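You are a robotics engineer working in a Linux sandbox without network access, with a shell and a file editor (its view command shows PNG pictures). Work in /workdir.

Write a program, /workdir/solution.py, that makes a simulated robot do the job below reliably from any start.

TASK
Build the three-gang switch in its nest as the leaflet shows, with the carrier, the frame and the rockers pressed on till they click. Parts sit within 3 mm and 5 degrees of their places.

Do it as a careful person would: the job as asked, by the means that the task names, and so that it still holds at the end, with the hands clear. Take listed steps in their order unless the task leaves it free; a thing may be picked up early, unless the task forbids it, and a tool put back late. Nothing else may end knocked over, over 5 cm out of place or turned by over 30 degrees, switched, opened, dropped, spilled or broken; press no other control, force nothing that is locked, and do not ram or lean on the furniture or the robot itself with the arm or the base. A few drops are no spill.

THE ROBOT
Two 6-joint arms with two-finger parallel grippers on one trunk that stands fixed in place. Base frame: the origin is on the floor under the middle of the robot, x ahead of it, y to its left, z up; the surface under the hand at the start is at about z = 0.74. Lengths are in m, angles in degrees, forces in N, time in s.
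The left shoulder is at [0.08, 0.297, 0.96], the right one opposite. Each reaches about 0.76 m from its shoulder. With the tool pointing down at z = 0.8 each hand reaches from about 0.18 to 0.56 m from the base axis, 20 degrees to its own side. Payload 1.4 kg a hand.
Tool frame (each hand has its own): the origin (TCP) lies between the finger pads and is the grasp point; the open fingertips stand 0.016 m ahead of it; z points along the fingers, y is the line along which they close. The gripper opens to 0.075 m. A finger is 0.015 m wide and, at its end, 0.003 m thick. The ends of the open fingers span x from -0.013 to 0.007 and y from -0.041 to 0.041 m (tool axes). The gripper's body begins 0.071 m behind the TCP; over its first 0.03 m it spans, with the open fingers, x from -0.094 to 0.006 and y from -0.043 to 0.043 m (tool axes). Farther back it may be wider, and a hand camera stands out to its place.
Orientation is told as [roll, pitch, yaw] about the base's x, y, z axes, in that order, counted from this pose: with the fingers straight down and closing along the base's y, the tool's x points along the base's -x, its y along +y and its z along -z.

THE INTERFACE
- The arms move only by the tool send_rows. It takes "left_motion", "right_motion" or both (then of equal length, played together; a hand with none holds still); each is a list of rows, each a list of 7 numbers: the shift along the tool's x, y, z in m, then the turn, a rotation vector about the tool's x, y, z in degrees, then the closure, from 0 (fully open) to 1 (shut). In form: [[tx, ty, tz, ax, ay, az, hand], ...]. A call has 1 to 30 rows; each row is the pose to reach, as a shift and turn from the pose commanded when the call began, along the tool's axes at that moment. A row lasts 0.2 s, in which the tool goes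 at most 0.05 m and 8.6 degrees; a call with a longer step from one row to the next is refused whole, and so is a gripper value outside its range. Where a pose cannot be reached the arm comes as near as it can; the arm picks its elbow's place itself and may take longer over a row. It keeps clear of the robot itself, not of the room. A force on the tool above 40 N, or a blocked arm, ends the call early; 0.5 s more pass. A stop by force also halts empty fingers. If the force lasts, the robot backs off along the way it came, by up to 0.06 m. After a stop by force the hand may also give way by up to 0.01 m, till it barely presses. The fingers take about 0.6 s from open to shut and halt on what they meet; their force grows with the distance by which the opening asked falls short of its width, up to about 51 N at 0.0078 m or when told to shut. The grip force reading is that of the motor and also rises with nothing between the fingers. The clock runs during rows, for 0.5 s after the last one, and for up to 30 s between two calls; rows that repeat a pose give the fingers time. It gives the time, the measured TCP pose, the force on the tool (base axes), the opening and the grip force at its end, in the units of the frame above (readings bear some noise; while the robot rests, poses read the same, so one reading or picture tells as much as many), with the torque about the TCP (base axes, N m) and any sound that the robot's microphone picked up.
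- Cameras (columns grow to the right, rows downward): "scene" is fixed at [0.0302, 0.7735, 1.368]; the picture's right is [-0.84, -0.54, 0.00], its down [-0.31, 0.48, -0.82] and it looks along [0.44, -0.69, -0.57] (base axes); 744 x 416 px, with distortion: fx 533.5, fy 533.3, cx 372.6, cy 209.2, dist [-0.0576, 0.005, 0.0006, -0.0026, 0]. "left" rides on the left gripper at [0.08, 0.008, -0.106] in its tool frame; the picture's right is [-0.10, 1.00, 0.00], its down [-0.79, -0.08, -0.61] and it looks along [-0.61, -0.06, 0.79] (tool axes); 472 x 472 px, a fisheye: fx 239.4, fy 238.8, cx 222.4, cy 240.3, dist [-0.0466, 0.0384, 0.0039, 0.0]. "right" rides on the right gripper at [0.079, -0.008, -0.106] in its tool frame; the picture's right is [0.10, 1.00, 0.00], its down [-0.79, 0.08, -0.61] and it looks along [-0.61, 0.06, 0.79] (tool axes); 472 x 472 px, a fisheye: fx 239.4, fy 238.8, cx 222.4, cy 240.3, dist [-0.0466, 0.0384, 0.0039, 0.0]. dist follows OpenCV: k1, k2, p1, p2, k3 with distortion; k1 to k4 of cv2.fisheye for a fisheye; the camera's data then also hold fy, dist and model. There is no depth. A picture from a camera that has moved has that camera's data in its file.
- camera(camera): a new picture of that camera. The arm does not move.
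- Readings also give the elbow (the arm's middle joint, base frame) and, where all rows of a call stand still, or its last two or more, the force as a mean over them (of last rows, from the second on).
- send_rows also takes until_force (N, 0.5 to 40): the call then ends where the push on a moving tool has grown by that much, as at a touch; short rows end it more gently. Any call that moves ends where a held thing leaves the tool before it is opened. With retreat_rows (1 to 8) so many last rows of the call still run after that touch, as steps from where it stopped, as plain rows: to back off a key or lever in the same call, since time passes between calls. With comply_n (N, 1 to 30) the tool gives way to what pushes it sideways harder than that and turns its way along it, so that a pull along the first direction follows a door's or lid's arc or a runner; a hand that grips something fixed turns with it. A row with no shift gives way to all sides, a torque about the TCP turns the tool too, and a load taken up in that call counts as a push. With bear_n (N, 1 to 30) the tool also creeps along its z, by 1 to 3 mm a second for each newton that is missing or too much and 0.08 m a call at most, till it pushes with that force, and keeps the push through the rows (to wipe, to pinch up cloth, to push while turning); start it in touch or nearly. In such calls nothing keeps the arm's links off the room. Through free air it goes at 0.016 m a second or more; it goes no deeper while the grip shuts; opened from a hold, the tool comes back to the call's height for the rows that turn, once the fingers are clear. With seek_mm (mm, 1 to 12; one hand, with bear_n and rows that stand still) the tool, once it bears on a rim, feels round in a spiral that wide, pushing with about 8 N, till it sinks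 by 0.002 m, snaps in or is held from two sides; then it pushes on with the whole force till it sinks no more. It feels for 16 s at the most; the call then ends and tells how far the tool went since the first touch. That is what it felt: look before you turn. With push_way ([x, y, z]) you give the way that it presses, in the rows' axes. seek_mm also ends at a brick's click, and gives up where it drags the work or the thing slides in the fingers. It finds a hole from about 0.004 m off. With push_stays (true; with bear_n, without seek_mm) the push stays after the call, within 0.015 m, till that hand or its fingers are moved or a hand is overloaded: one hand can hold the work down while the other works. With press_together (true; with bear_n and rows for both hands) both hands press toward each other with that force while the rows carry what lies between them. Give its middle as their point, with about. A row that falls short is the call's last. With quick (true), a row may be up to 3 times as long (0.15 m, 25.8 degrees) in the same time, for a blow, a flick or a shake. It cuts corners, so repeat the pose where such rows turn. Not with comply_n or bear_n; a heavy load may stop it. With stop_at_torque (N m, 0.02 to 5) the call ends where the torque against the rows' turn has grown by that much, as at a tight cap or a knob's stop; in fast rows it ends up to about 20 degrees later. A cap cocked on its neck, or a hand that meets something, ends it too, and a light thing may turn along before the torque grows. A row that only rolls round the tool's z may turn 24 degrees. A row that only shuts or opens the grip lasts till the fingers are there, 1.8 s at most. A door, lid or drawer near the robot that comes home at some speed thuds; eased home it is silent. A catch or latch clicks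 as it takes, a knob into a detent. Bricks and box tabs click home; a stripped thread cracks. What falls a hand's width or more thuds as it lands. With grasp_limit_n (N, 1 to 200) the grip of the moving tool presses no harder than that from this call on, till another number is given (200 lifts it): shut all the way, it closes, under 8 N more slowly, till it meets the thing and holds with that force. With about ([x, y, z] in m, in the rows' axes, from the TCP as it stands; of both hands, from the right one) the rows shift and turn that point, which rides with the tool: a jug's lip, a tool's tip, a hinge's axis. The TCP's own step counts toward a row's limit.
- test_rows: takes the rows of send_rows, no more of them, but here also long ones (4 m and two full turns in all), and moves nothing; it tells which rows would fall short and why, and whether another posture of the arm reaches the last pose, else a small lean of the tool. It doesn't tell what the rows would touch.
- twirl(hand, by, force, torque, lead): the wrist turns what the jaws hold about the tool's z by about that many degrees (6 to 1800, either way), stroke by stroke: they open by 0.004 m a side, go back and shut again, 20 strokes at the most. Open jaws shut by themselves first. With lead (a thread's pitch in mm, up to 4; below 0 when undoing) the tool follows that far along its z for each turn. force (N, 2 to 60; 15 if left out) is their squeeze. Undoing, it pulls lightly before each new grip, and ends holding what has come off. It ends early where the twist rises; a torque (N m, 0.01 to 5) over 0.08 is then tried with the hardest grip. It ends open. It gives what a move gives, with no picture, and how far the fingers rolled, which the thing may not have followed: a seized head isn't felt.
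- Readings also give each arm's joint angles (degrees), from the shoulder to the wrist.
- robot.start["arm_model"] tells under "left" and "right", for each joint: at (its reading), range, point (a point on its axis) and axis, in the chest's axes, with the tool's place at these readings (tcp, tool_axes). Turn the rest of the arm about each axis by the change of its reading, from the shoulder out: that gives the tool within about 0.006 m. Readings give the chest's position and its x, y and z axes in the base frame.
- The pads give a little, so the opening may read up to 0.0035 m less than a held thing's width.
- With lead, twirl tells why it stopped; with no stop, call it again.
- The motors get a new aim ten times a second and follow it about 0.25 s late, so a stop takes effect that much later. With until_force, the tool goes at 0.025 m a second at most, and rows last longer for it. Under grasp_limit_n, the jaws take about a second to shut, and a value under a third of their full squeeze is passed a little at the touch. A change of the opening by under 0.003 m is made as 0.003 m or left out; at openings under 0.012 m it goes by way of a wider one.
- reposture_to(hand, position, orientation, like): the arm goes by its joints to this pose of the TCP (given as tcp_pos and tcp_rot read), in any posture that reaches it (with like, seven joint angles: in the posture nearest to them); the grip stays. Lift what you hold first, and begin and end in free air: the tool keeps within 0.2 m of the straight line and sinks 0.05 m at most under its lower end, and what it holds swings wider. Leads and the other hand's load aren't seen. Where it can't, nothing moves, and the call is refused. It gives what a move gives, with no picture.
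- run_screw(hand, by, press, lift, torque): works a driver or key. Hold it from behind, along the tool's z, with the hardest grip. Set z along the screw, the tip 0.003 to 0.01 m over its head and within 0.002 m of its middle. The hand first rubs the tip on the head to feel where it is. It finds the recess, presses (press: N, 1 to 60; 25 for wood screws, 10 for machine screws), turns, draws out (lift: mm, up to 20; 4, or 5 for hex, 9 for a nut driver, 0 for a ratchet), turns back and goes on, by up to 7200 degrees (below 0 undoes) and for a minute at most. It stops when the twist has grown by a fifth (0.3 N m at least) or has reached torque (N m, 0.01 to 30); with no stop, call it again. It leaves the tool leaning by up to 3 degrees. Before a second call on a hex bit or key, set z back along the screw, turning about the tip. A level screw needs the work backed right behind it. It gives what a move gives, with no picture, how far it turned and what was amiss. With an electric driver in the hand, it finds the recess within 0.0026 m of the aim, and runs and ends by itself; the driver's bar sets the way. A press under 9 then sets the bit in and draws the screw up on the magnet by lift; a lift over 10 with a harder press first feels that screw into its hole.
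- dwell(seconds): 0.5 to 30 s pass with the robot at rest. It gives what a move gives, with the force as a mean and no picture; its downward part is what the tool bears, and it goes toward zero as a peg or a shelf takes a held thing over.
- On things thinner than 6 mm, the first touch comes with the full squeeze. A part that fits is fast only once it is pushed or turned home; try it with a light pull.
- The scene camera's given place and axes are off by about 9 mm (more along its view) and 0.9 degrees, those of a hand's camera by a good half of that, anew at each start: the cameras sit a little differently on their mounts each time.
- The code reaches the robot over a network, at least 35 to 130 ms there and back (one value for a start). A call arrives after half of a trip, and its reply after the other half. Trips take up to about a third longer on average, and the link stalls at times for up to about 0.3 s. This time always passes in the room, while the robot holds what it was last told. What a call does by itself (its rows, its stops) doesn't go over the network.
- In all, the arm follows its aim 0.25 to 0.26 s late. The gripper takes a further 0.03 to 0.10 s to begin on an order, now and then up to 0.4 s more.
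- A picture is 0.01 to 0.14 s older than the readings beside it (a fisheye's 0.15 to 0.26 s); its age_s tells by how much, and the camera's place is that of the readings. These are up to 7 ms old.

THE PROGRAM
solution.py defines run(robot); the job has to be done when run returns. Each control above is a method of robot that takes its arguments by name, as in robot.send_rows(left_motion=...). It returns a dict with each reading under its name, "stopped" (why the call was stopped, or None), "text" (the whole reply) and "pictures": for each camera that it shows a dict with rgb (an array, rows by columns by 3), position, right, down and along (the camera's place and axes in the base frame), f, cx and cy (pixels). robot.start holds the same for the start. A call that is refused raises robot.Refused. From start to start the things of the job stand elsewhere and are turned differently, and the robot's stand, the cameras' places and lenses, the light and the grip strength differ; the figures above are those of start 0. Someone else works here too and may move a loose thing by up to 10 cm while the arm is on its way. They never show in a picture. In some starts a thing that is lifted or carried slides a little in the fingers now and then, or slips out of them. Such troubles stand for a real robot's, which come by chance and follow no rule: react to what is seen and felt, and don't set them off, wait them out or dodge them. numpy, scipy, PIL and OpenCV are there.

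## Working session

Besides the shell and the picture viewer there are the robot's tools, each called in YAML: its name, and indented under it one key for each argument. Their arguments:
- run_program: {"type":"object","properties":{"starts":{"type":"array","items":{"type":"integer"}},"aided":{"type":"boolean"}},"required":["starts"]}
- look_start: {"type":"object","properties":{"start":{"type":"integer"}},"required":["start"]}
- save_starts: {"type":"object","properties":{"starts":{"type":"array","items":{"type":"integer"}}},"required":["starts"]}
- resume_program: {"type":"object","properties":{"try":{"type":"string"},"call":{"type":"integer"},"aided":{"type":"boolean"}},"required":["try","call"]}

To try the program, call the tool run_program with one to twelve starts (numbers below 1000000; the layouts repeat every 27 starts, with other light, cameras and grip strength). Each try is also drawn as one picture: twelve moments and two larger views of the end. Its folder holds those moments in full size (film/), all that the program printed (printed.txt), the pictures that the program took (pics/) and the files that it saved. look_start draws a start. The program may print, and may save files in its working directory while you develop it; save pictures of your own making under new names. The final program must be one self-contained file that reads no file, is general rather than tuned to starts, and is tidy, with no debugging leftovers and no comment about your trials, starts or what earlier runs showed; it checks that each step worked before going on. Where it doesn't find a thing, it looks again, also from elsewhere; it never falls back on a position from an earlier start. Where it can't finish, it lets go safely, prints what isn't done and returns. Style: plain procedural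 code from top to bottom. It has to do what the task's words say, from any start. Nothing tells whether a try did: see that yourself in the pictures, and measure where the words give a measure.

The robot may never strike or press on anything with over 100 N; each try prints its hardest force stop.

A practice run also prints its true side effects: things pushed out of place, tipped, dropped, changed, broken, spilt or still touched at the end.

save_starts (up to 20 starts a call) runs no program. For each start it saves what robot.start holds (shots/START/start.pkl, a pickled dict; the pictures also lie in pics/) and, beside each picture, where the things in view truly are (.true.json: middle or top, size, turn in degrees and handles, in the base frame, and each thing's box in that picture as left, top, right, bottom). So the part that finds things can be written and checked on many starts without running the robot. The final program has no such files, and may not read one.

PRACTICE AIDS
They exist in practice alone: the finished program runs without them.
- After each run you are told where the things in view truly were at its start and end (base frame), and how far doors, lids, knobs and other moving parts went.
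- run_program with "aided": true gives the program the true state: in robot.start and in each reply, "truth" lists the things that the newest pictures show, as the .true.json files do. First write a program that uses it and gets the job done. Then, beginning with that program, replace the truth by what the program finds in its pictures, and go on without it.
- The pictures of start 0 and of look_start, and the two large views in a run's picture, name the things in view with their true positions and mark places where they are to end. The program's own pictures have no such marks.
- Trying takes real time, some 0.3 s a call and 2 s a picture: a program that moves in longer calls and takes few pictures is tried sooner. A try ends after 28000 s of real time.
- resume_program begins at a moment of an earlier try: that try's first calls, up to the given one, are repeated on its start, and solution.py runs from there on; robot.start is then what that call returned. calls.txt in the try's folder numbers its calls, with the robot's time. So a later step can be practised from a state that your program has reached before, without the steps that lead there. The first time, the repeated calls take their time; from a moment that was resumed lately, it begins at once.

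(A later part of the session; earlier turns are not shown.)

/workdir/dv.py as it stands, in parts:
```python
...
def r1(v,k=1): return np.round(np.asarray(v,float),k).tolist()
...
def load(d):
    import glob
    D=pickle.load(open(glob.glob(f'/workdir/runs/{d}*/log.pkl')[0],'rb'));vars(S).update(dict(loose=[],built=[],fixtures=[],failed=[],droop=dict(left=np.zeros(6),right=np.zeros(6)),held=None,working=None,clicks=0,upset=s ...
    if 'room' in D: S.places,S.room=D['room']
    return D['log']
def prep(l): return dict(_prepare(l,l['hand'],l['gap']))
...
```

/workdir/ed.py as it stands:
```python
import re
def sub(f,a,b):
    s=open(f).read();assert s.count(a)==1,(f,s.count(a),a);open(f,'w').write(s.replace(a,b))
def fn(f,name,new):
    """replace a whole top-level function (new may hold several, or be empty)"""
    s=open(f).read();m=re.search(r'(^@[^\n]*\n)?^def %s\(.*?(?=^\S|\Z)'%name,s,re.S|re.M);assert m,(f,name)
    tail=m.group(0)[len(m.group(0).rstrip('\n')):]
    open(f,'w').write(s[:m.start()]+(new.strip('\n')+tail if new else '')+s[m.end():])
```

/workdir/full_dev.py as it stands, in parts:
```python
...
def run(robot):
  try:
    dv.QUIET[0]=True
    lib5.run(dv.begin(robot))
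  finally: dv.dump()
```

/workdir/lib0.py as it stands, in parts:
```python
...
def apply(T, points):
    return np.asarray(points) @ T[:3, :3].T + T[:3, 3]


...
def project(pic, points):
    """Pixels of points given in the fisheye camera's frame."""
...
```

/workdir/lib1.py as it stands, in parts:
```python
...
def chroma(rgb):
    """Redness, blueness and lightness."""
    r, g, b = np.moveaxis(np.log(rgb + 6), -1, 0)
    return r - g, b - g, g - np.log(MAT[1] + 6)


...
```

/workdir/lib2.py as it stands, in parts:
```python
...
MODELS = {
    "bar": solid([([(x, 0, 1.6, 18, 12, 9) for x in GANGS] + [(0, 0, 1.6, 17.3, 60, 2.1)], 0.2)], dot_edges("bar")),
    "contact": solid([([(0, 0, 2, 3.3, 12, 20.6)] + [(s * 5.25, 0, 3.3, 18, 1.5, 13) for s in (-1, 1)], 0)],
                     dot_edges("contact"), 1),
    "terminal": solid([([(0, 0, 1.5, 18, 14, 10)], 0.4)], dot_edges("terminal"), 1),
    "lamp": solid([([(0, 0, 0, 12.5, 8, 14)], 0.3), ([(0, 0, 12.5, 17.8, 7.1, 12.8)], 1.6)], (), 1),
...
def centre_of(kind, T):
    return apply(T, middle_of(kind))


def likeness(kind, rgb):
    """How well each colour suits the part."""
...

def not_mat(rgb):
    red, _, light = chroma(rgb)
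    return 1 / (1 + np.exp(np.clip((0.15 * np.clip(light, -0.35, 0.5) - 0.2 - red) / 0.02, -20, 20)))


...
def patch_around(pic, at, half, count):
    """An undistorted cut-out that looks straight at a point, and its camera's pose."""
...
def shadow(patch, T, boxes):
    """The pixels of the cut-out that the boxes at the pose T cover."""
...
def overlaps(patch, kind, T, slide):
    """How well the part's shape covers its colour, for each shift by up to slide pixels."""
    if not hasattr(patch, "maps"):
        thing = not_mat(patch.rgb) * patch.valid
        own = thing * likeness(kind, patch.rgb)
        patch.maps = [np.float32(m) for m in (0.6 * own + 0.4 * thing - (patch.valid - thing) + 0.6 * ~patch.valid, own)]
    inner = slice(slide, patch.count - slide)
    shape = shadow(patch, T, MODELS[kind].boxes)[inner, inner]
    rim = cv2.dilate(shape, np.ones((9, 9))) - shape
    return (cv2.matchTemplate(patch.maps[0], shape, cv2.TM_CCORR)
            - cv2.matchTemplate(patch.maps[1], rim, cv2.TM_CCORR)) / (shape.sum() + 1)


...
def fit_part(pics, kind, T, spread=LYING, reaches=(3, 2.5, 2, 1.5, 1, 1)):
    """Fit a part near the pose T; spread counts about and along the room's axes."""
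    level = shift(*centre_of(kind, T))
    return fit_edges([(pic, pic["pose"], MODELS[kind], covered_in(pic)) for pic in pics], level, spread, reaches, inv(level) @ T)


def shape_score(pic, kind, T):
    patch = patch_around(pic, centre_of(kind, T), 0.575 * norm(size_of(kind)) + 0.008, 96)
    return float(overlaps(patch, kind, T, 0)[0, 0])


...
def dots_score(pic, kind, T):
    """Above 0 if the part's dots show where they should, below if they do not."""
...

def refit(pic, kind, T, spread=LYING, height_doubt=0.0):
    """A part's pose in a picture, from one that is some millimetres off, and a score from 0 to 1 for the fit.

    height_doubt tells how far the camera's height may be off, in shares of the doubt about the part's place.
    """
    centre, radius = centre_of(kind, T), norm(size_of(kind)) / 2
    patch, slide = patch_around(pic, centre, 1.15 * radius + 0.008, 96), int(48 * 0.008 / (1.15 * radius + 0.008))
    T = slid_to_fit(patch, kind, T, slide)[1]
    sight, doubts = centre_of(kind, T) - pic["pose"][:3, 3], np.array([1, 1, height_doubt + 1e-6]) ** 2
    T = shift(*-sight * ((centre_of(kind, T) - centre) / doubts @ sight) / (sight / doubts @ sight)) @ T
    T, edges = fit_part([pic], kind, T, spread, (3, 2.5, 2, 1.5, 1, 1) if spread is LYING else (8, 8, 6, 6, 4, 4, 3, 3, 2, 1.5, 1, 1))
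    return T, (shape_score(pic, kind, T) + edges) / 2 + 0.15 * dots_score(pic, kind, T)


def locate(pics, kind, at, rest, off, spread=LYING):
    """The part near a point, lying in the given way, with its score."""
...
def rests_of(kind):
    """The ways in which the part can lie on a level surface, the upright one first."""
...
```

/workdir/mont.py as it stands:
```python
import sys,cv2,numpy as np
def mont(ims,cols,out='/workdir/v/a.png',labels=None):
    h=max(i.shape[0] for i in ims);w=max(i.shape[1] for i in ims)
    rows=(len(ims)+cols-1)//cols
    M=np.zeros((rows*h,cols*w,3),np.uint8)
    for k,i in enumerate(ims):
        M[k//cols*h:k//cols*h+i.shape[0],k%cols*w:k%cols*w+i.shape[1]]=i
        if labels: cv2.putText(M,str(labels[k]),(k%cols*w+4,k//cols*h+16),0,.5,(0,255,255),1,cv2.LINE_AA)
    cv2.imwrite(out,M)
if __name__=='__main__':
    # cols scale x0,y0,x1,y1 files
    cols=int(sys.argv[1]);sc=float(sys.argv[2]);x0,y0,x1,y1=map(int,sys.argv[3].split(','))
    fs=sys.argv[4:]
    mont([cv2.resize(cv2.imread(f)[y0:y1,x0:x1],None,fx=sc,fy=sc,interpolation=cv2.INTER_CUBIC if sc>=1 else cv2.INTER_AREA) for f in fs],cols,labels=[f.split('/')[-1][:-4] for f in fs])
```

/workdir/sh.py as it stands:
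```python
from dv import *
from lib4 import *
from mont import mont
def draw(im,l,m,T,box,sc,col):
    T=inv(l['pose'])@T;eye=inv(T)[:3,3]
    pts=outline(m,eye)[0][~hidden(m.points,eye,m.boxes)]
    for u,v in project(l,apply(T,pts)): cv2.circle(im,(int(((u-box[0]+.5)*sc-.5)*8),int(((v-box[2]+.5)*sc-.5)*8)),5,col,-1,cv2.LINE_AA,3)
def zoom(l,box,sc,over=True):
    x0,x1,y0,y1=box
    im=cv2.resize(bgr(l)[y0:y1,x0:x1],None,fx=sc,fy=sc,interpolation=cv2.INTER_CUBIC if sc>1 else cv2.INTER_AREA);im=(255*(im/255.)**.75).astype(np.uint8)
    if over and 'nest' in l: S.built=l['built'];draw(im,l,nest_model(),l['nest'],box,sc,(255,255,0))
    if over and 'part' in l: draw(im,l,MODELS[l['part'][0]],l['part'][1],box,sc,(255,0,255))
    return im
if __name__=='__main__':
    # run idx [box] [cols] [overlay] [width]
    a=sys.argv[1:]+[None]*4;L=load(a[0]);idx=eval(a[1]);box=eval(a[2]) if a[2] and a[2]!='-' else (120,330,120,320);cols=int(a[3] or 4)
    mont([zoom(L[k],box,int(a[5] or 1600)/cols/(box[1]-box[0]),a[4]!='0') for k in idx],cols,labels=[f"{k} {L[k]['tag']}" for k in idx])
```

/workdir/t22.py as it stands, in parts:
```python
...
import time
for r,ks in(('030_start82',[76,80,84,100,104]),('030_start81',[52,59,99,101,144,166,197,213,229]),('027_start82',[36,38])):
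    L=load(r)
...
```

```bash
cd /workdir; cat > lg.sh <<'E'
#!/bin/bash
# lg.sh run from-pattern [n]
grep -v " offer \| nest 0\.[5-9]" runs/$1*/notes.txt | sed -n "/$2/,\$p" | cut -c1-${4:-165} | head -${3:-70}
E
chmod +x lg.sh; ./lg.sh 036_start84 "done lamp" 22; echo; ./lg.sh 036_start85 "done toggle1"; echo; ./lg.sh 036_start86 "done toggle0" 90
```

```text
== done lamp0 call 328 t 776
330/107 close carrier 0.92 [0.69, 0.513] up 1.0 [0.0, 0.004, 0.001]
330/107 PLAN carrier 0 11.1 l sk36 way 180 tilt 54 tip [48.4, -0.0, 9.0] -> [0.44, 0.3] 135 up 1.0
332/108 pre 0.86 [0.1 1.4 0.9|-0.2 -0.6 0.6]
337/108 off [0.5, 0.2, 1.0] jump [0.1, 0.1, 1.1] w -57.0
343/110 rests [0.96, 0.73]
343/110 close carrier 0.92 [0.689, 0.516] up 1.0 [0.016, -0.016, -0.001]
343/110 PLAN carrier 0 12.7 l sk36 way 180 tilt 54 tip [48.4, -0.0, 9.0] -> [0.44, 0.3] 135 up 1.0
346/111 pre 0.82 [1.7 1.0 1.1|0.0 -0.5 0.5]
353/111 off [0.5, -0.1, -0.3] jump [0.1, 0.3, 0.0] w -57.0
359/113 rests [0.96, 0.75]
359/113 close carrier 0.92 [0.703, 0.501] up 1.0 [0.017, -0.017, -0.001]
359/113 PLAN carrier 0 14.3 l sk36 way 180 tilt 54 tip [48.4, -0.0, 9.0] -> [0.44, 0.3] 135 up 1.0
362/114 pre 0.84 [2.0 1.7 0.4|-0.1 -0.6 0.7]
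367/114 off [-0.1, 0.4, 0.4] jump [0.5, 0.9, -0.2] w -57.0
373/116 rests [0.92, 0.76]
373/116 close carrier 0.88 [0.718, 0.485] up 1.0 [0.013, -0.017, -0.001]
373/116 PLAN carrier 0 17.6 l sk36 way 180 tilt 57 tip [48.4, -0.0, 16.5] -> [0.44, 0.3] 135 up 1.0
376/117 pre 0.78 [1.7 -0.7 1.1|-0.3 -0.3 0.5]
385/117 off [0.3, 0.5, 0.7] jump [1.2, 2.5, 5.5] w -57.0
391/119 rests [0.91, 0.73]
391/119 close carrier 0.87 [0.731, 0.47] up 1.0 [0.01, -0.012, -0.001]

== done toggle1 call 569 t 1438
572/171 close frame 0.85 [0.295, -0.219] up 1.0 [0.0, -0.001, -0.0]
572/171 PLAN frame 0 7.2 l sk0 way 180 tilt 24 tip [7.9, 29.5, 7.5] 
576/172 pre 0.78 [-5.0 -6.4 6.0|-1.0 0.9 -0.3]
586/172 off [-0.0, 0.0, 0.5] jump [-0.4, 0.7, 0.8] w -1.3
587/173 shut 0.77 [3.6 -0.1 -3.7|-0.1 0.4 0.1]
== held frame0 call 588 t 1507
590/174 held 0.60 0.55 0.64 [0.5 -0.0 -0.8|0.1 -0.1 -0.3] 
590/174 miss [0.9 -0.6 17.7|0.9 -0.3 0.1]
593/175 miss [1.2 -3.5 3.1|-0.8 -0.9 0.3]
595/176 miss [2.4 -0.3 2.3|-0.1 -0.5 0.5]
596/176 press 8 [-0.0, 1.0, 7.0] [2.5 0.6 -2.9|-0.2 0.4 -0.3] 
597/176 press 12 [-3.0, 2.0, 10.0] [3.3 -0.7 -2.8|0.2 0.7 -0.5] 
598/176 press 16 [2.0, -0.0, 16.0] [3.8 -1.3 -2.0|0.4 0.8 -0.6] 
599/176 press 20 [-1.0, 1.0, 18.0] [4.4 -2.3 -1.3|0.7 0.9 -0.7] 
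600/176 press 24 [3.0, -1.0, 23.0] [6.5 -4.6 -0.1|1.0 1.2 -0.9] 
601/176 press 28 [-1.0, 1.0, 25.0] [9.5 -6.8 3.7|1.3 1.4 -1.1] 
608/178 nest 0.38
608/178 after [0.38, 0.31, 0.27, 0.23, 0.2, 0.18, 0.13] warm 0.95 [0.5 -0.3 -0.6|0.7 -1.2 0.8]
610/179 after [0.31, 0.29, 0.23, 0.21, 0.17, 0.12, 0.1] warm 0.93 [0.4 -0.6 -0.0|0.9 -1.6 0.6]
610/179 before press inf
615/180 press 8 [-8.0, 4.0, 5.0] [4.9 -3.5 4.2|0.9 0.8 -0.2] 
616/180 press 12 [1.0, -1.0, 10.0] [5.5 -3.8 4.7|0.9 0.9 -0.2] 
617/180 press 16 [-5.0, 2.0, 14.0] [6.5 -3.8 5.5|1.0 1.2 -0.3] 
618/180 press 20 [1.0, -1.0, 18.0] [6.9 -3.9 6.3|0.9 1.4 -0.2] 
619/180 press 24 [0.0, -1.0, 21.0] [7.3 -5.4 6.9|0.8 1.6 -0.1] 
620/180 press 28 [-1.0, -0.0, 24.0] [9.0 -6.4 8.6|1.4 2.1 -0.2] 
621/180 press 32 [-4.0, 1.0, 26.0] [11.8 -9.0 12.5|1.8 2.6 -0.3] 
622/180 press 36 [-5.0, 1.0, 30.0] [12.7 -9.7 14.3|1.8 3.0 -0.3] 
627/182 nest 0.23
627/182 after [0.22, 0.23, 0.22, 0.18, 0.18, 0.16, 0.21] warm 0.63 [0.5 -0.1 1.4|-1.3 -0.9 -0.3]
629/183 nest 0.49
629/183 after [0.16, 0.18, 0.19, 0.16, 0.19, 0.17, 0.18] warm 0.48 [-0.5 0.6 6.7|1.7 0.2 0.9]
629/183 RESULT frame 0 inf 0

== done toggle0 call 388 t 902
392/132 rests [0.51, 0.6, 0.46, 0.45, 0.52, 0.49]
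392/132 close toggle 0.56 [0.72, -0.161] up 0.4 [0.011, 0.003, 0.0]
392/132 PLAN toggle 2 8.6 r sk-12 way -90 tilt -12 tip [0.0, 0.0, 20.0] -> [0.4, 0.19] 165 up 0.4
394/133 pre 0.53 [9.4 -4.8 5.9|0.0 -4.3 1.9]
401/133 off [1.6, 0.3, 0.3] jump [0.1, 0.1, 0.1] w -0.6
402/134 shut 0.63 [1.5 -1.0 -2.2|-0.0 0.0 -0.0]
== held toggle2 call 403 t 942
406/135 held 0.56 0.46 0.50 [-1.2 0.2 2.2|0.0 1.2 0.0] 
407/135 laid [-3.6 -11.1 0.7|-0.9 0.3 0.5]
416/137 rests [0.37, 0.48, 0.43, 0.4, 0.38, 0.64]
416/137 close toggle 0.64 [0.404, 0.183] up -1.0 [0.007, 0.024, 0.006]
416/137 PLAN toggle 2 17.9 r sk12 way 90 tilt -126 tip [-0.0, 0.0, 18.5] -> [0.3, -0.21] -165 up 0.0
420/138 pre 0.66 [-1.3 5.0 -2.3|0.0 -0.1 -0.6]
427/138 off [1.3, -0.7, -0.6] jump [-0.5, 0.3, 0.1] w -0.9
428/139 shut 0.62 [0.1 -0.1 0.4|-0.0 -0.0 0.1]
== held toggle2 call 429 t 1019
432/140 held 0.61 0.59 0.73 [1.1 0.3 0.0|0.0 5.3 -0.0] 
433/140 laid [-4.8 -1.8 -2.4|-0.2 -0.4 0.7]
440/142 rests [0.31, 0.42, 0.45, 0.52, 0.59, 0.38]
440/142 close toggle 0.55 [0.304, -0.216] up 0.0 [-0.001, -0.001, -0.0]
440/142 PLAN toggle 2 9.5 l sk0 way -90 tilt 120 tip [0.0, 0.0, 24.5] -> [0.33, 0.19] -45 up 0.4
444/143 pre 0.55 [-4.5 -3.8 13.3|0.1 -2.4 -0.1]
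452/143 off [1.6, 0.7, 0.3] jump [-0.4, -0.2, -0.0] w -0.9
453/144 shut 0.44 [-2.9 -0.2 1.3|0.0 0.0 -0.0]
== held toggle2 call 454 t 1096
457/145 held 0.49 0.65 0.80 [1.5 -0.6 -2.3|-0.0 -3.1 -0.0] 
458/145 laid [5.4 -1.4 -1.6|-0.6 -0.4 -0.8]
465/147 rests [0.33, 0.58, 0.45, 0.48, 0.46, 0.41]
465/147 close toggle 0.54 [0.342, 0.195] up 0.4 [-0.006, -0.005, -0.0]
465/147 PLAN toggle 2 4.6 l sk0 way 90 tilt 30 tip [0.0, 0.0, 21.5] 
468/148 pre 0.46 [-0.2 -1.8 -3.7|-0.1 0.3 -0.1]
472/150 rests [0.33, 0.59, 0.46, 0.48, 0.46, 0.4]
472/150 close toggle 0.55 [0.336, 0.19] up 0.4 [-0.0, -0.001, 0.0]
472/150 PLAN toggle 2 6.1 l sk0 way 90 tilt 30 tip [0.0, 0.0, 21.5] 
475/151 pre 0.45 [-0.8 -1.3 -2.6|-0.1 1.2 -0.5]
479/153 rests [0.32, 0.56, 0.46, 0.45, 0.47, 0.39]
479/153 close toggle 0.52 [0.336, 0.188] up 0.4 [-0.0, -0.0, 0.0]
479/153 PLAN toggle 2 6.2 l sk0 way 90 tilt 57 tip [0.0, 4.0, 21.5] -> [0.4, 0.15] -15 up 0.4
482/154 pre 0.70 [-0.4 -0.6 -1.9|-0.1 -0.4 0.1]
487/154 off [1.3, -0.5, 0.9] jump [1.1, 0.2, 0.2] w 0.3
488/155 shut 0.65 [-0.4 1.2 0.1|-0.1 -0.0 0.1]
== held toggle2 call 489 t 1189
491/156 held 0.51 0.51 0.63 [-1.6 -0.2 3.7|-0.0 2.8 -0.0] 
492/156 laid [3.7 1.4 1.4|0.4 -0.4 -0.5]
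499/158 rests [0.38, 0.64, 0.51, 0.51, 0.52, 0.49]
499/158 close toggle 0.60 [0.404, 0.161] up 0.4 [0.001, -0.0, -0.0]
499/158 PLAN toggle 2 6.2 l sk0 way 90 tilt 51 tip [0.0, 0.0, 18.5] -> [0.4, 0.15] -15 up 0.4
502/159 pre 0.59 [-0.3 -0.4 -1.5|-0.1 -0.3 0.1]
506/159 off [0.7, 0.7, -0.1] jump [-0.2, -0.7, -0.4] w -0.9
507/160 shut 0.58 [0.7 0.1 0.2|-0.0 -0.0 -0.0]
== held toggle2 call 508 t 1237
510/161 held 0.35 0.40 0.54 [0.4 0.1 0.5|-0.0 4.1 -0.0] 
511/161 laid [2.8 0.8 1.8|0.2 0.1 -0.7]
518/163 rests [0.36, 0.63, 0.49, 0.51, 0.52, 0.47]
518/163 close toggle 0.59 [0.403, 0.161] up 0.4 [0.001, -0.0, -0.0]
518/163 PLAN toggle 2 6.2 l sk0 way 90 tilt 51 tip [0.0, 0.0, 18.5] -> [0.4, 0.15] -15 up 0.4
521/164 pre 0.60 [-0.0 -0.6 -1.7|-0.1 -1.8 0.9]
525/164 off [-0.9, -0.3, -0.1] jump [0.1, -0.1, 0.1] w -0.9
526/165 shut 0.61 [-0.2 -0.1 -0.1|0.0 -0.0 -0.0]
== held toggle2 call 527 t 1285
529/166 held 0.38 0.43 0.50 [-0.2 -0.1 2.3|0.0 8.2 -0.0] 
530/166 laid [3.8 0.7 2.5|0.4 -0.1 -0.8]
537/168 rests [0.36, 0.64, 0.5, 0.51, 0.53, 0.48]
537/168 close toggle 0.60 [0.404, 0.161] up 0.4 [0.001, 0.0, -0.0]
537/168 PLAN toggle 2 6.2 l sk0 way 90 tilt 51 tip [0.0, 0.0, 18.5] -> [0.4, 0.15] -15 up 0.4
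540/169 pre 0.60 [0.1 -0.7 -1.9|-0.1 -1.2 0.6]
544/169 off [0.8, -0.3, 0.9] jump [0.0, -0.1, 0.1] w -0.9
545/170 shut 0.61 [-0.6 0.4 -0.1|-0.0 0.1 0.0]
== held toggle2 call 546 t 1333
548/171 held 0.41 0.48 0.54 [-0.8 -0.1 1.5|-0.0 2.0 -0.0] 
549/171 laid [3.0 -0.2 1.2|0.1 -0.1 -0.8]
556/173 rests [0.37, 0.62, 0.48, 0.49, 0.51, 0.46]
556/173 close toggle 0.58 [0.403, 0.16] up 0.4 [0.002, 0.001, -0.0]
556/173 PLAN toggle 2 6.2 l sk0 way 90 tilt 51 tip [0.0, 0.0, 18.5] -> [0.4, 0.15] -15 up 0.4
559/174 pre 0.60 [0.1 -0.5 -1.6|-0.1 -3.6 1.8]
563/174 off [-0.2, -0.7, 0.8] jump [0.1, 0.1, 0.0] w -0.9
564/175 shut 0.61 [-0.1 0.4 0.0|-0.0 0.0 0.0]
== held toggle2 call 565 t 1381
567/176 held 0.41 0.51 0.61 [0.1 -0.0 0.3|-0.0 2.3 0.0] 
568/176 laid [3.1 1.0 1.4|0.2 -0.3 -0.6]
```

```bash
cd /workdir; python sh.py 036_start86 "[131,132,133,134,136,137,141,142,146,147,157,158]" "(150,300,110,260)" 6 1 1800; cp v/a.png v/b.png; python sh.py 036_start85 "[172,173,174,175,176,177]" "(20,440,40,340)" 3 1 1800
```

```text
(no output)
```

View /workdir/v/b.png

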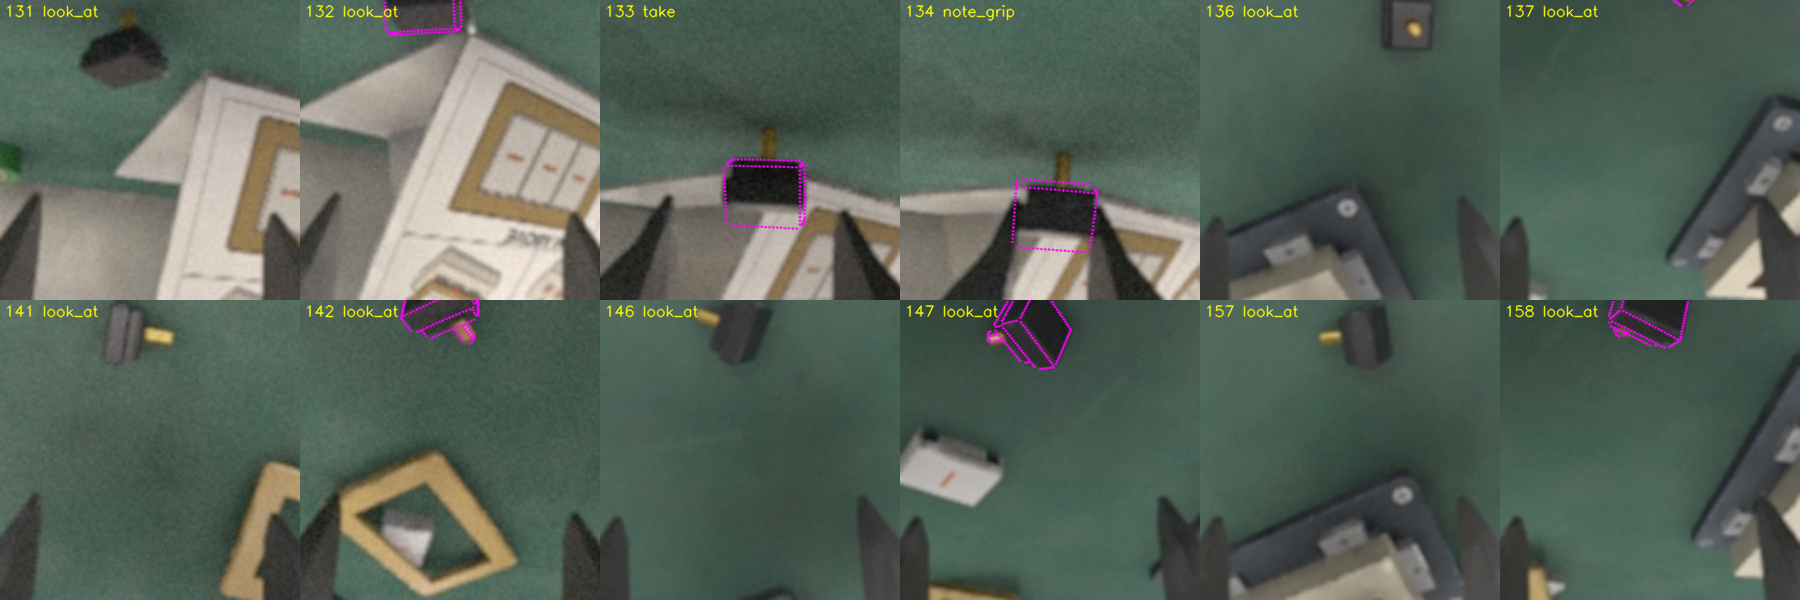

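View /workdir/v/a.png

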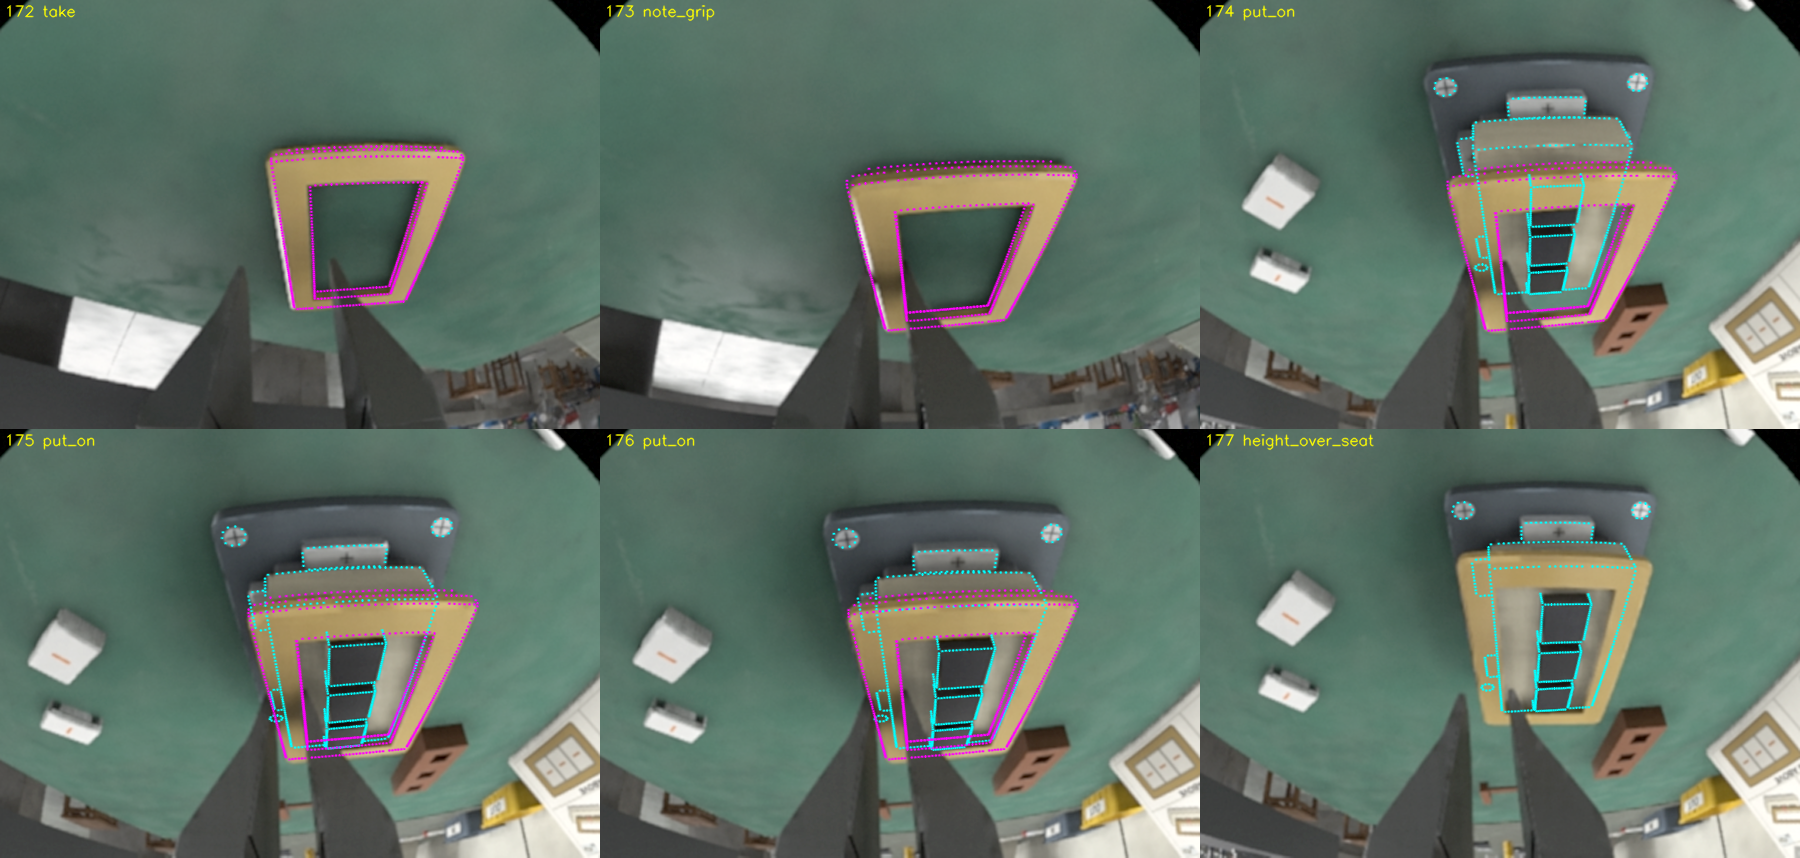

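```bash
cd /workdir
for s in 83 85 86; do grep "toggle" runs/036_start$s/notes.txt | grep "close\|PLAN\|RESULT" | cut -c1-110 | head -14; done
cat > t27.py <<'E'
from dv import *
from sh import *
import builtins;builtins.note=lambda *a,**k:None
ims=[];labs=[]
for run in('036_start83','036_start85','036_start86'):
    L=load(run)
    for k,l in enumerate(L):
        if l.get('part',('',))[0]=='toggle' and l['tag'] in('look_at','take') and len(ims)<24 and (run[-1]!='6' or k<134):
            p=prep(l);T=l['part'][1];at=centre_of('toggle',T);f=locate([p],'toggle',at,np.eye(4),.015)
            u,v=project(p,apply(inv(p['pose']),centre_of('toggle',f.pose))).astype(int);h=int(4.6/norm(at-p['pose'][:3,3]));box=(u-h,u+h,max(v-h,0),max(v-h,0)+2*h)
            ims+=[zoom(dict(l,part=('toggle',f.pose)),box,110/h,o) for o in(0,1)];labs+=['%s %d'%(run[-2:],k),'s%.2f e%.2f'%(shape_score(p,'toggle',f.pose),fit_part([p],'toggle',f.pose,LYING,(1,))[1])]
mont(ims,8,labels=labs)
E
python t27.py
```

```text
360/112 close toggle 0.63 [0.609, 0.077] up 1.0 [0.004, 0.002, 0.0]
360/112 PLAN toggle 0 4.0 l sk0 way 0 tilt 30 tip [0.0, 0.0, 21.5] 
375/115 close toggle 0.65 [0.612, 0.078] up 1.0 [0.001, 0.001, 0.0]
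375/115 PLAN toggle 0 5.5 l sk12 way -90 tilt 33 tip [-0.0, -4.0, 23.0] 
381/118 close toggle 0.63 [0.613, 0.079] up 1.0 [-0.002, -0.003, 0.0]
381/118 PLAN toggle 0 5.5 l sk0 way 0 tilt 30 tip [0.0, 0.0, 21.5] 
405/125 RESULT toggle 0 0.2 0
409/127 close toggle 0.58 [0.628, 0.144] up 1.0 [-0.0, 0.001, -0.0]
409/127 PLAN toggle 2 3.6 l sk0 way 0 tilt 27 tip [0.0, 0.0, 21.5] 
434/133 RESULT toggle 2 -0.5 0
436/134 close toggle 0.74 [0.335, -0.079] up 1.0 [0.003, -0.002, -0.0]
436/134 PLAN toggle 1 2.8 l sk0 way 180 tilt 18 tip [0.0, 0.0, 21.5] 
456/140 RESULT toggle 1 0.1 0
487/150 close toggle 0.67 [0.703, -0.242] up 1.0 [0.002, 0.003, -0.0]
487/150 PLAN toggle 0 6.1 r sk0 way 0 tilt 39 tip [0.0, 0.0, 23.0] 
511/156 RESULT toggle 0 -0.3 0
513/157 close toggle 0.64 [0.687, -0.287] up 1.0 [0.001, -0.001, -0.0]
513/157 PLAN toggle 2 5.7 r sk0 way 0 tilt 39 tip [0.0, 0.0, 23.0] 
539/163 RESULT toggle 2 0.1 0
541/164 close toggle 0.69 [0.448, -0.128] up 1.0 [0.002, -0.002, -0.0]
541/164 PLAN toggle 1 3.6 l sk0 way 180 tilt 27 tip [0.0, 0.0, 21.5] 
569/170 RESULT toggle 1 0.1 0
336/109 close toggle 0.47 [0.682, 0.009] up 1.0 [0.005, -0.003, -0.0]
336/109 PLAN toggle 0 NONE
367/124 close toggle 0.64 [0.609, -0.368] up 1.0 [0.0, -0.001, -0.0]
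367/124 PLAN toggle 0 7.5 r sk0 way 180 tilt 45 tip [0.0, -0.0, 23.0] 
388/130 RESULT toggle 0 -0.6 0
392/132 close toggle 0.56 [0.72, -0.161] up 0.4 [0.011, 0.003, 0.0]
392/132 PLAN toggle 2 8.6 r sk-12 way -90 tilt -12 tip [0.0, 0.0, 20.0] -> [0.4, 0.19] 165 up 0.4
416/137 close toggle 0.64 [0.404, 0.183] up -1.0 [0.007, 0.024, 0.006]
416/137 PLAN toggle 2 17.9 r sk12 way 90 tilt -126 tip [-0.0, 0.0, 18.5] -> [0.3, -0.21] -165 up 0.0
440/142 close toggle 0.55 [0.304, -0.216] up 0.0 [-0.001, -0.001, -0.0]
440/142 PLAN toggle 2 9.5 l sk0 way -90 tilt 120 tip [0.0, 0.0, 24.5] -> [0.33, 0.19] -45 up 0.4
465/147 close toggle 0.54 [0.342, 0.195] up 0.4 [-0.006, -0.005, -0.0]
465/147 PLAN toggle 2 4.6 l sk0 way 90 tilt 30 tip [0.0, 0.0, 21.5] 
472/150 close toggle 0.55 [0.336, 0.19] up 0.4 [-0.0, -0.001, 0.0]
```

View /workdir/v/a.png

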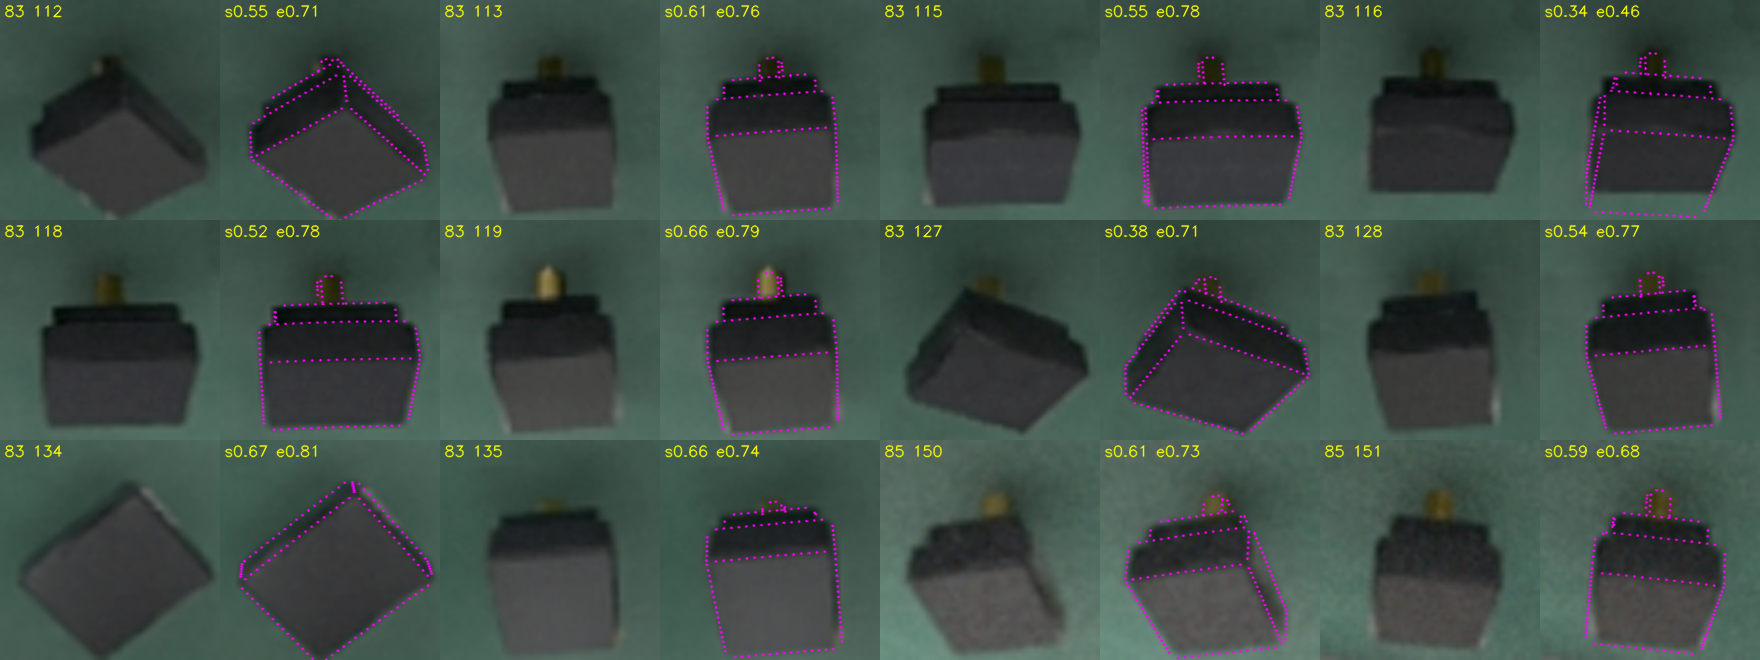

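```bash
cd /workdir; cat > t28.py <<'E'
from dv import *
from sh import *
import builtins;builtins.note=lambda *a,**k:None
ims=[];labs=[]
for run,ks in(('036_start83',(112,116,127,134)),('036_start85',(150,157)),('036_start86',(109,131,133,136,141,146,148,157)),('030_start81',(181,187))):
    L=load(run)
    for k in ks:
        l=L[k];p=prep(l);T=(l if 'part' in l else L[k+1])['part'][1];at=centre_of('toggle',T)
        pa=patch_around(p,at,.032,96);rgb=pa.rgb;th=not_mat(rgb);loc=np.median(rgb[(th<.2)&pa.valid],0);r,b,li=chroma(rgb*MAT/loc)
        g=lambda m:np.repeat(np.clip(m*255,0,255).astype(np.uint8)[...,None],3,2)
        ims+=[np.vstack([np.clip(rgb[...,::-1]*1.4,0,255).astype(np.uint8),g(th),g(likeness('toggle',rgb)),g(r*1.5+.8),g(b*1.5+.5),g(li/2+.8)])];labs+=['%d'%k]
        print(k,r1(loc/MAT,2))
ims=[cv2.resize(i,None,fx=1.15,fy=1.15) for i in ims]
mont(ims,16,labels=labs)
E
python t28.py | tr '\n' ' '
```

```text
112 [0.8, 0.8, 0.8] 116 [0.89, 0.89, 0.89] 127 [0.84, 0.85, 0.84] 134 [0.78, 0.77, 0.76] 150 [0.82, 0.79, 0.8] 157 [0.9, 0.86, 0.86] 109 [0.88, 0.92, 0.91] 131 [0.82, 0.79, 0.8] 133 [0.88, 0.81, 0.83] 136 [0.89, 0.86, 0.88] 141 [0.96, 0.9, 0.92] 146 [0.93, 0.91, 0.91] 148 [1.01, 0.95, 0.96] 157 [0.91, 0.89, 0.89] 181 [0.7, 0.69, 0.7] 187 [0.72, 0.73, 0.72] 
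```

View /workdir/v/a.png

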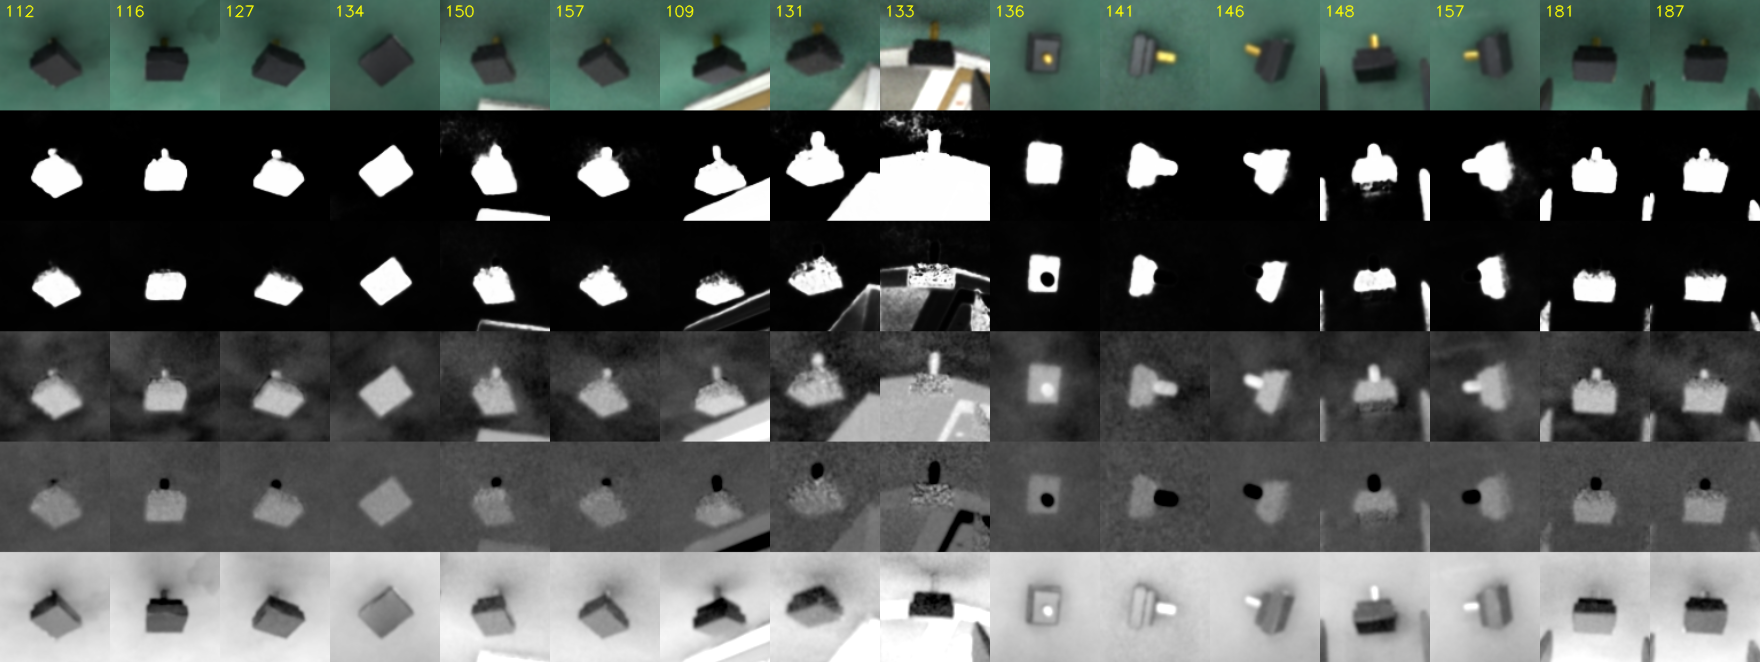

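```bash
cd /workdir; cat > e3.py <<'E'
from ed import *
sub('lib2.py','''def not_mat(rgb):
    red, _, light = chroma(rgb)
    return 1 / (1 + np.exp(np.clip((0.15 * np.clip(light, -0.35, 0.5) - 0.2 - red) / 0.02, -20, 20)))
''','''def above(values, limit, blur):
    return 0.5 + 0.5 * np.tanh((values - limit) / blur)


def not_mat(rgb):
    red, _, light = chroma(rgb)
    return above(red, 0.15 * np.clip(light, -0.35, 0.5) - 0.2, 0.04)


def brassy(rgb):
    red, blue, _ = chroma(rgb)
    return above(-blue, 0.42, 0.1) * above(red, -0.15, 0.05)
''')
sub('lib2.py','''        thing = not_mat(patch.rgb) * patch.valid
        own = thing * likeness(kind, patch.rgb)
''','''        thing, light = not_mat(patch.rgb) * patch.valid, chroma(patch.rgb)[2]
        dark = above(np.median(np.append(light[patch.valid & (thing < 0.2)], -0.2)) - light, 0.6, 0.12) * patch.valid
        own = thing * likeness(kind, patch.rgb)
        if kind == "toggle":
            own = np.maximum(np.maximum(own, dark), thing * brassy(patch.rgb))
        thing = np.maximum(thing, dark)
''')
sub('lib2.py','''def refit(''','''def pin_score(pic, T):
    """Above 0 if a toggle's brass pin shows where it should, below if it does not."""
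    patch, boxes = patch_around(pic, centre_of("toggle", T), 0.024, 64), MODELS["toggle"].boxes
    pin = shadow(patch, T, boxes[2:]) * (1 - shadow(patch, T, boxes[:2]) * ((inv(T) @ pic["pose"])[2, 3] > 0.012)) * patch.valid
    brass = brassy(patch.rgb) * patch.valid * cv2.dilate(shadow(patch, T, boxes), np.ones((19, 19)))
    return (2 * (pin * brass).sum() + 8) / (pin.sum() + brass.sum() + 16) - 0.5


def refit(''')
sub('lib2.py','''    return T, (shape_score(pic, kind, T) + edges) / 2 + 0.15 * dots_score(pic, kind, T)''',
'''    return T, (shape_score(pic, kind, T) + edges) / 2 + 0.2 * (pin_score(pic, T) if kind == "toggle" else dots_score(pic, kind, T))''')
E
python e3.py
cat > t29.py <<'E'
from dv import *
from lib4 import *
import builtins;builtins.note=lambda *a,**k:None
print([r1(r[2,:3]) for r in rests_of('toggle')])
for run,ks in(('036_start83',(112,113,116,127,134)),('036_start85',(150,157,164)),('036_start86',(109,124,131,132,133,136,137,138,141,142,143,146,147,148,151,157,158)),('030_start81',(181,187,193,197,213,229,264))):
    L=load(run)
    for k in ks:
        l=L[k];p=prep(l);T=(l if 'part' in l else L[k+1])['part'][1];at=centre_of('toggle',T)
        f=[locate([p],'toggle',at,r,.02) for r in rests_of('toggle')];s=[x.score for x in f]
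        print(run[-2:],k,np.argmax(s),r1(s,2),'pin',r1([pin_score(p,x.pose) for x in f],1))
E
python t29.py
```

```text
[[0.0, 0.0, 1.0], [0.0, -0.9, 0.4], [-0.9, 0.0, 0.4], [-1.0, 0.0, 0.0], [0.0, -1.0, 0.0], [0.0, 0.0, -1.0]]
83 112 0 [0.68, 0.51, 0.49, 0.37, 0.38, 0.45] pin [-0.2, -0.2, -0.0, -0.2, -0.3, -0.4]
83 113 0 [0.78, 0.51, 0.66, 0.64, 0.46, 0.47] pin [0.0, -0.3, -0.3, -0.3, -0.2, -0.4]
83 116 1 [0.42, 0.53, 0.47, 0.45, 0.49, 0.43] pin [-0.4, -0.2, -0.2, -0.3, -0.2, -0.4]
83 127 0 [0.68, 0.48, 0.39, 0.36, 0.39, 0.43] pin [-0.0, -0.2, -0.3, -0.4, -0.4, -0.5]
83 134 0 [0.76, 0.55, 0.48, 0.35, 0.39, 0.53] pin [-0.0, -0.3, -0.4, -0.4, -0.4, -0.4]
85 150 0 [0.72, 0.45, 0.51, 0.48, 0.43, 0.48] pin [0.1, -0.4, -0.3, -0.3, -0.3, -0.5]
85 157 0 [0.65, 0.52, 0.47, 0.39, 0.4, 0.5] pin [-0.2, -0.2, -0.3, -0.3, -0.3, -0.4]
85 164 0 [0.69, 0.56, 0.58, 0.43, 0.42, 0.62] pin [-0.0, -0.4, -0.4, -0.4, -0.4, -0.4]
86 109 0 [0.68, 0.48, 0.39, 0.4, 0.41, 0.4] pin [-0.0, -0.3, -0.1, -0.4, -0.4, -0.5]
86 124 2 [0.67, 0.53, 0.75, 0.58, 0.39, 0.5] pin [-0.1, -0.0, -0.0, -0.3, -0.4, -0.4]
86 131 0 [0.6, 0.53, 0.47, 0.39, 0.47, 0.44] pin [0.2, 0.1, 0.1, -0.4, -0.4, -0.5]
86 132 0 [0.65, 0.6, 0.53, 0.44, 0.45, 0.45] pin [0.2, 0.1, 0.1, -0.4, -0.5, -0.5]
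86 133 0 [0.67, 0.53, 0.45, 0.43, 0.51, 0.41] pin [0.2, -0.4, -0.5, -0.4, -0.4, -0.5]
86 136 5 [0.37, 0.4, 0.44, 0.38, 0.35, 0.75] pin [-0.4, -0.4, -0.4, -0.4, -0.4, 0.3]
86 137 5 [0.27, 0.38, 0.38, 0.36, 0.36, 0.7] pin [-0.4, -0.2, -0.4, -0.4, -0.3, 0.3]
86 138 5 [0.13, 0.4, 0.34, 0.29, 0.37, 0.81] pin [-0.4, -0.4, -0.4, -0.5, -0.4, 0.2]
86 141 3 [0.32, 0.54, 0.54, 0.74, 0.73, 0.38] pin [-0.4, 0.1, 0.1, 0.2, 0.3, -0.5]
86 142 4 [0.33, 0.42, 0.37, 0.54, 0.66, 0.34] pin [-0.4, -0.1, -0.5, 0.0, 0.3, -0.5]
86 143 4 [0.52, 0.59, 0.53, 0.54, 0.68, 0.4] pin [-0.4, 0.1, -0.5, -0.1, 0.2, -0.5]
86 146 1 [0.34, 0.72, 0.6, 0.59, 0.61, 0.37] pin [-0.4, 0.3, 0.1, 0.2, 0.2, -0.4]
86 147 1 [0.37, 0.69, 0.54, 0.52, 0.51, 0.47] pin [-0.4, 0.2, -0.0, 0.1, 0.1, -0.5]
86 148 1 [0.37, 0.77, 0.52, 0.6, 0.6, 0.48] pin [-0.4, 0.2, -0.0, 0.2, 0.2, -0.4]
86 151 1 [0.36, 0.76, 0.53, 0.61, 0.6, 0.49] pin [-0.4, 0.3, -0.0, 0.2, 0.2, -0.4]
86 157 1 [0.35, 0.72, 0.59, 0.6, 0.64, 0.41] pin [-0.4, 0.3, 0.1, 0.2, 0.2, -0.4]
86 158 1 [0.41, 0.63, 0.51, 0.48, 0.49, 0.45] pin [-0.2, -0.1, -0.2, -0.2, -0.3, -0.4]
81 181 0 [0.76, 0.63, 0.52, 0.39, 0.6, 0.38] pin [0.2, -0.4, -0.0, -0.4, -0.0, -0.5]
81 187 1 [0.65, 0.67, 0.46, 0.44, 0.6, 0.4] pin [0.0, -0.3, -0.1, -0.4, -0.1, -0.4]
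81 193 0 [0.8, 0.61, 0.51, 0.35, 0.55, 0.37] pin [0.3, -0.4, 0.2, -0.4, -0.3, -0.5]
81 197 2 [0.68, 0.5, 0.73, 0.57, 0.41, 0.44] pin [-0.2, -0.0, -0.0, -0.3, -0.4, -0.4]
81 213 2 [0.52, 0.5, 0.81, 0.43, 0.4, 0.55] pin [-0.3, -0.4, 0.1, -0.2, -0.1, -0.4]
81 229 2 [0.44, 0.4, 0.83, 0.5, 0.43, 0.47] pin [-0.3, -0.4, 0.2, -0.0, -0.0, -0.4]
81 264 2 [0.51, 0.6, 0.8, 0.76, 0.44, 0.41] pin [-0.4, -0.0, -0.0, -0.0, -0.4, -0.4]
```

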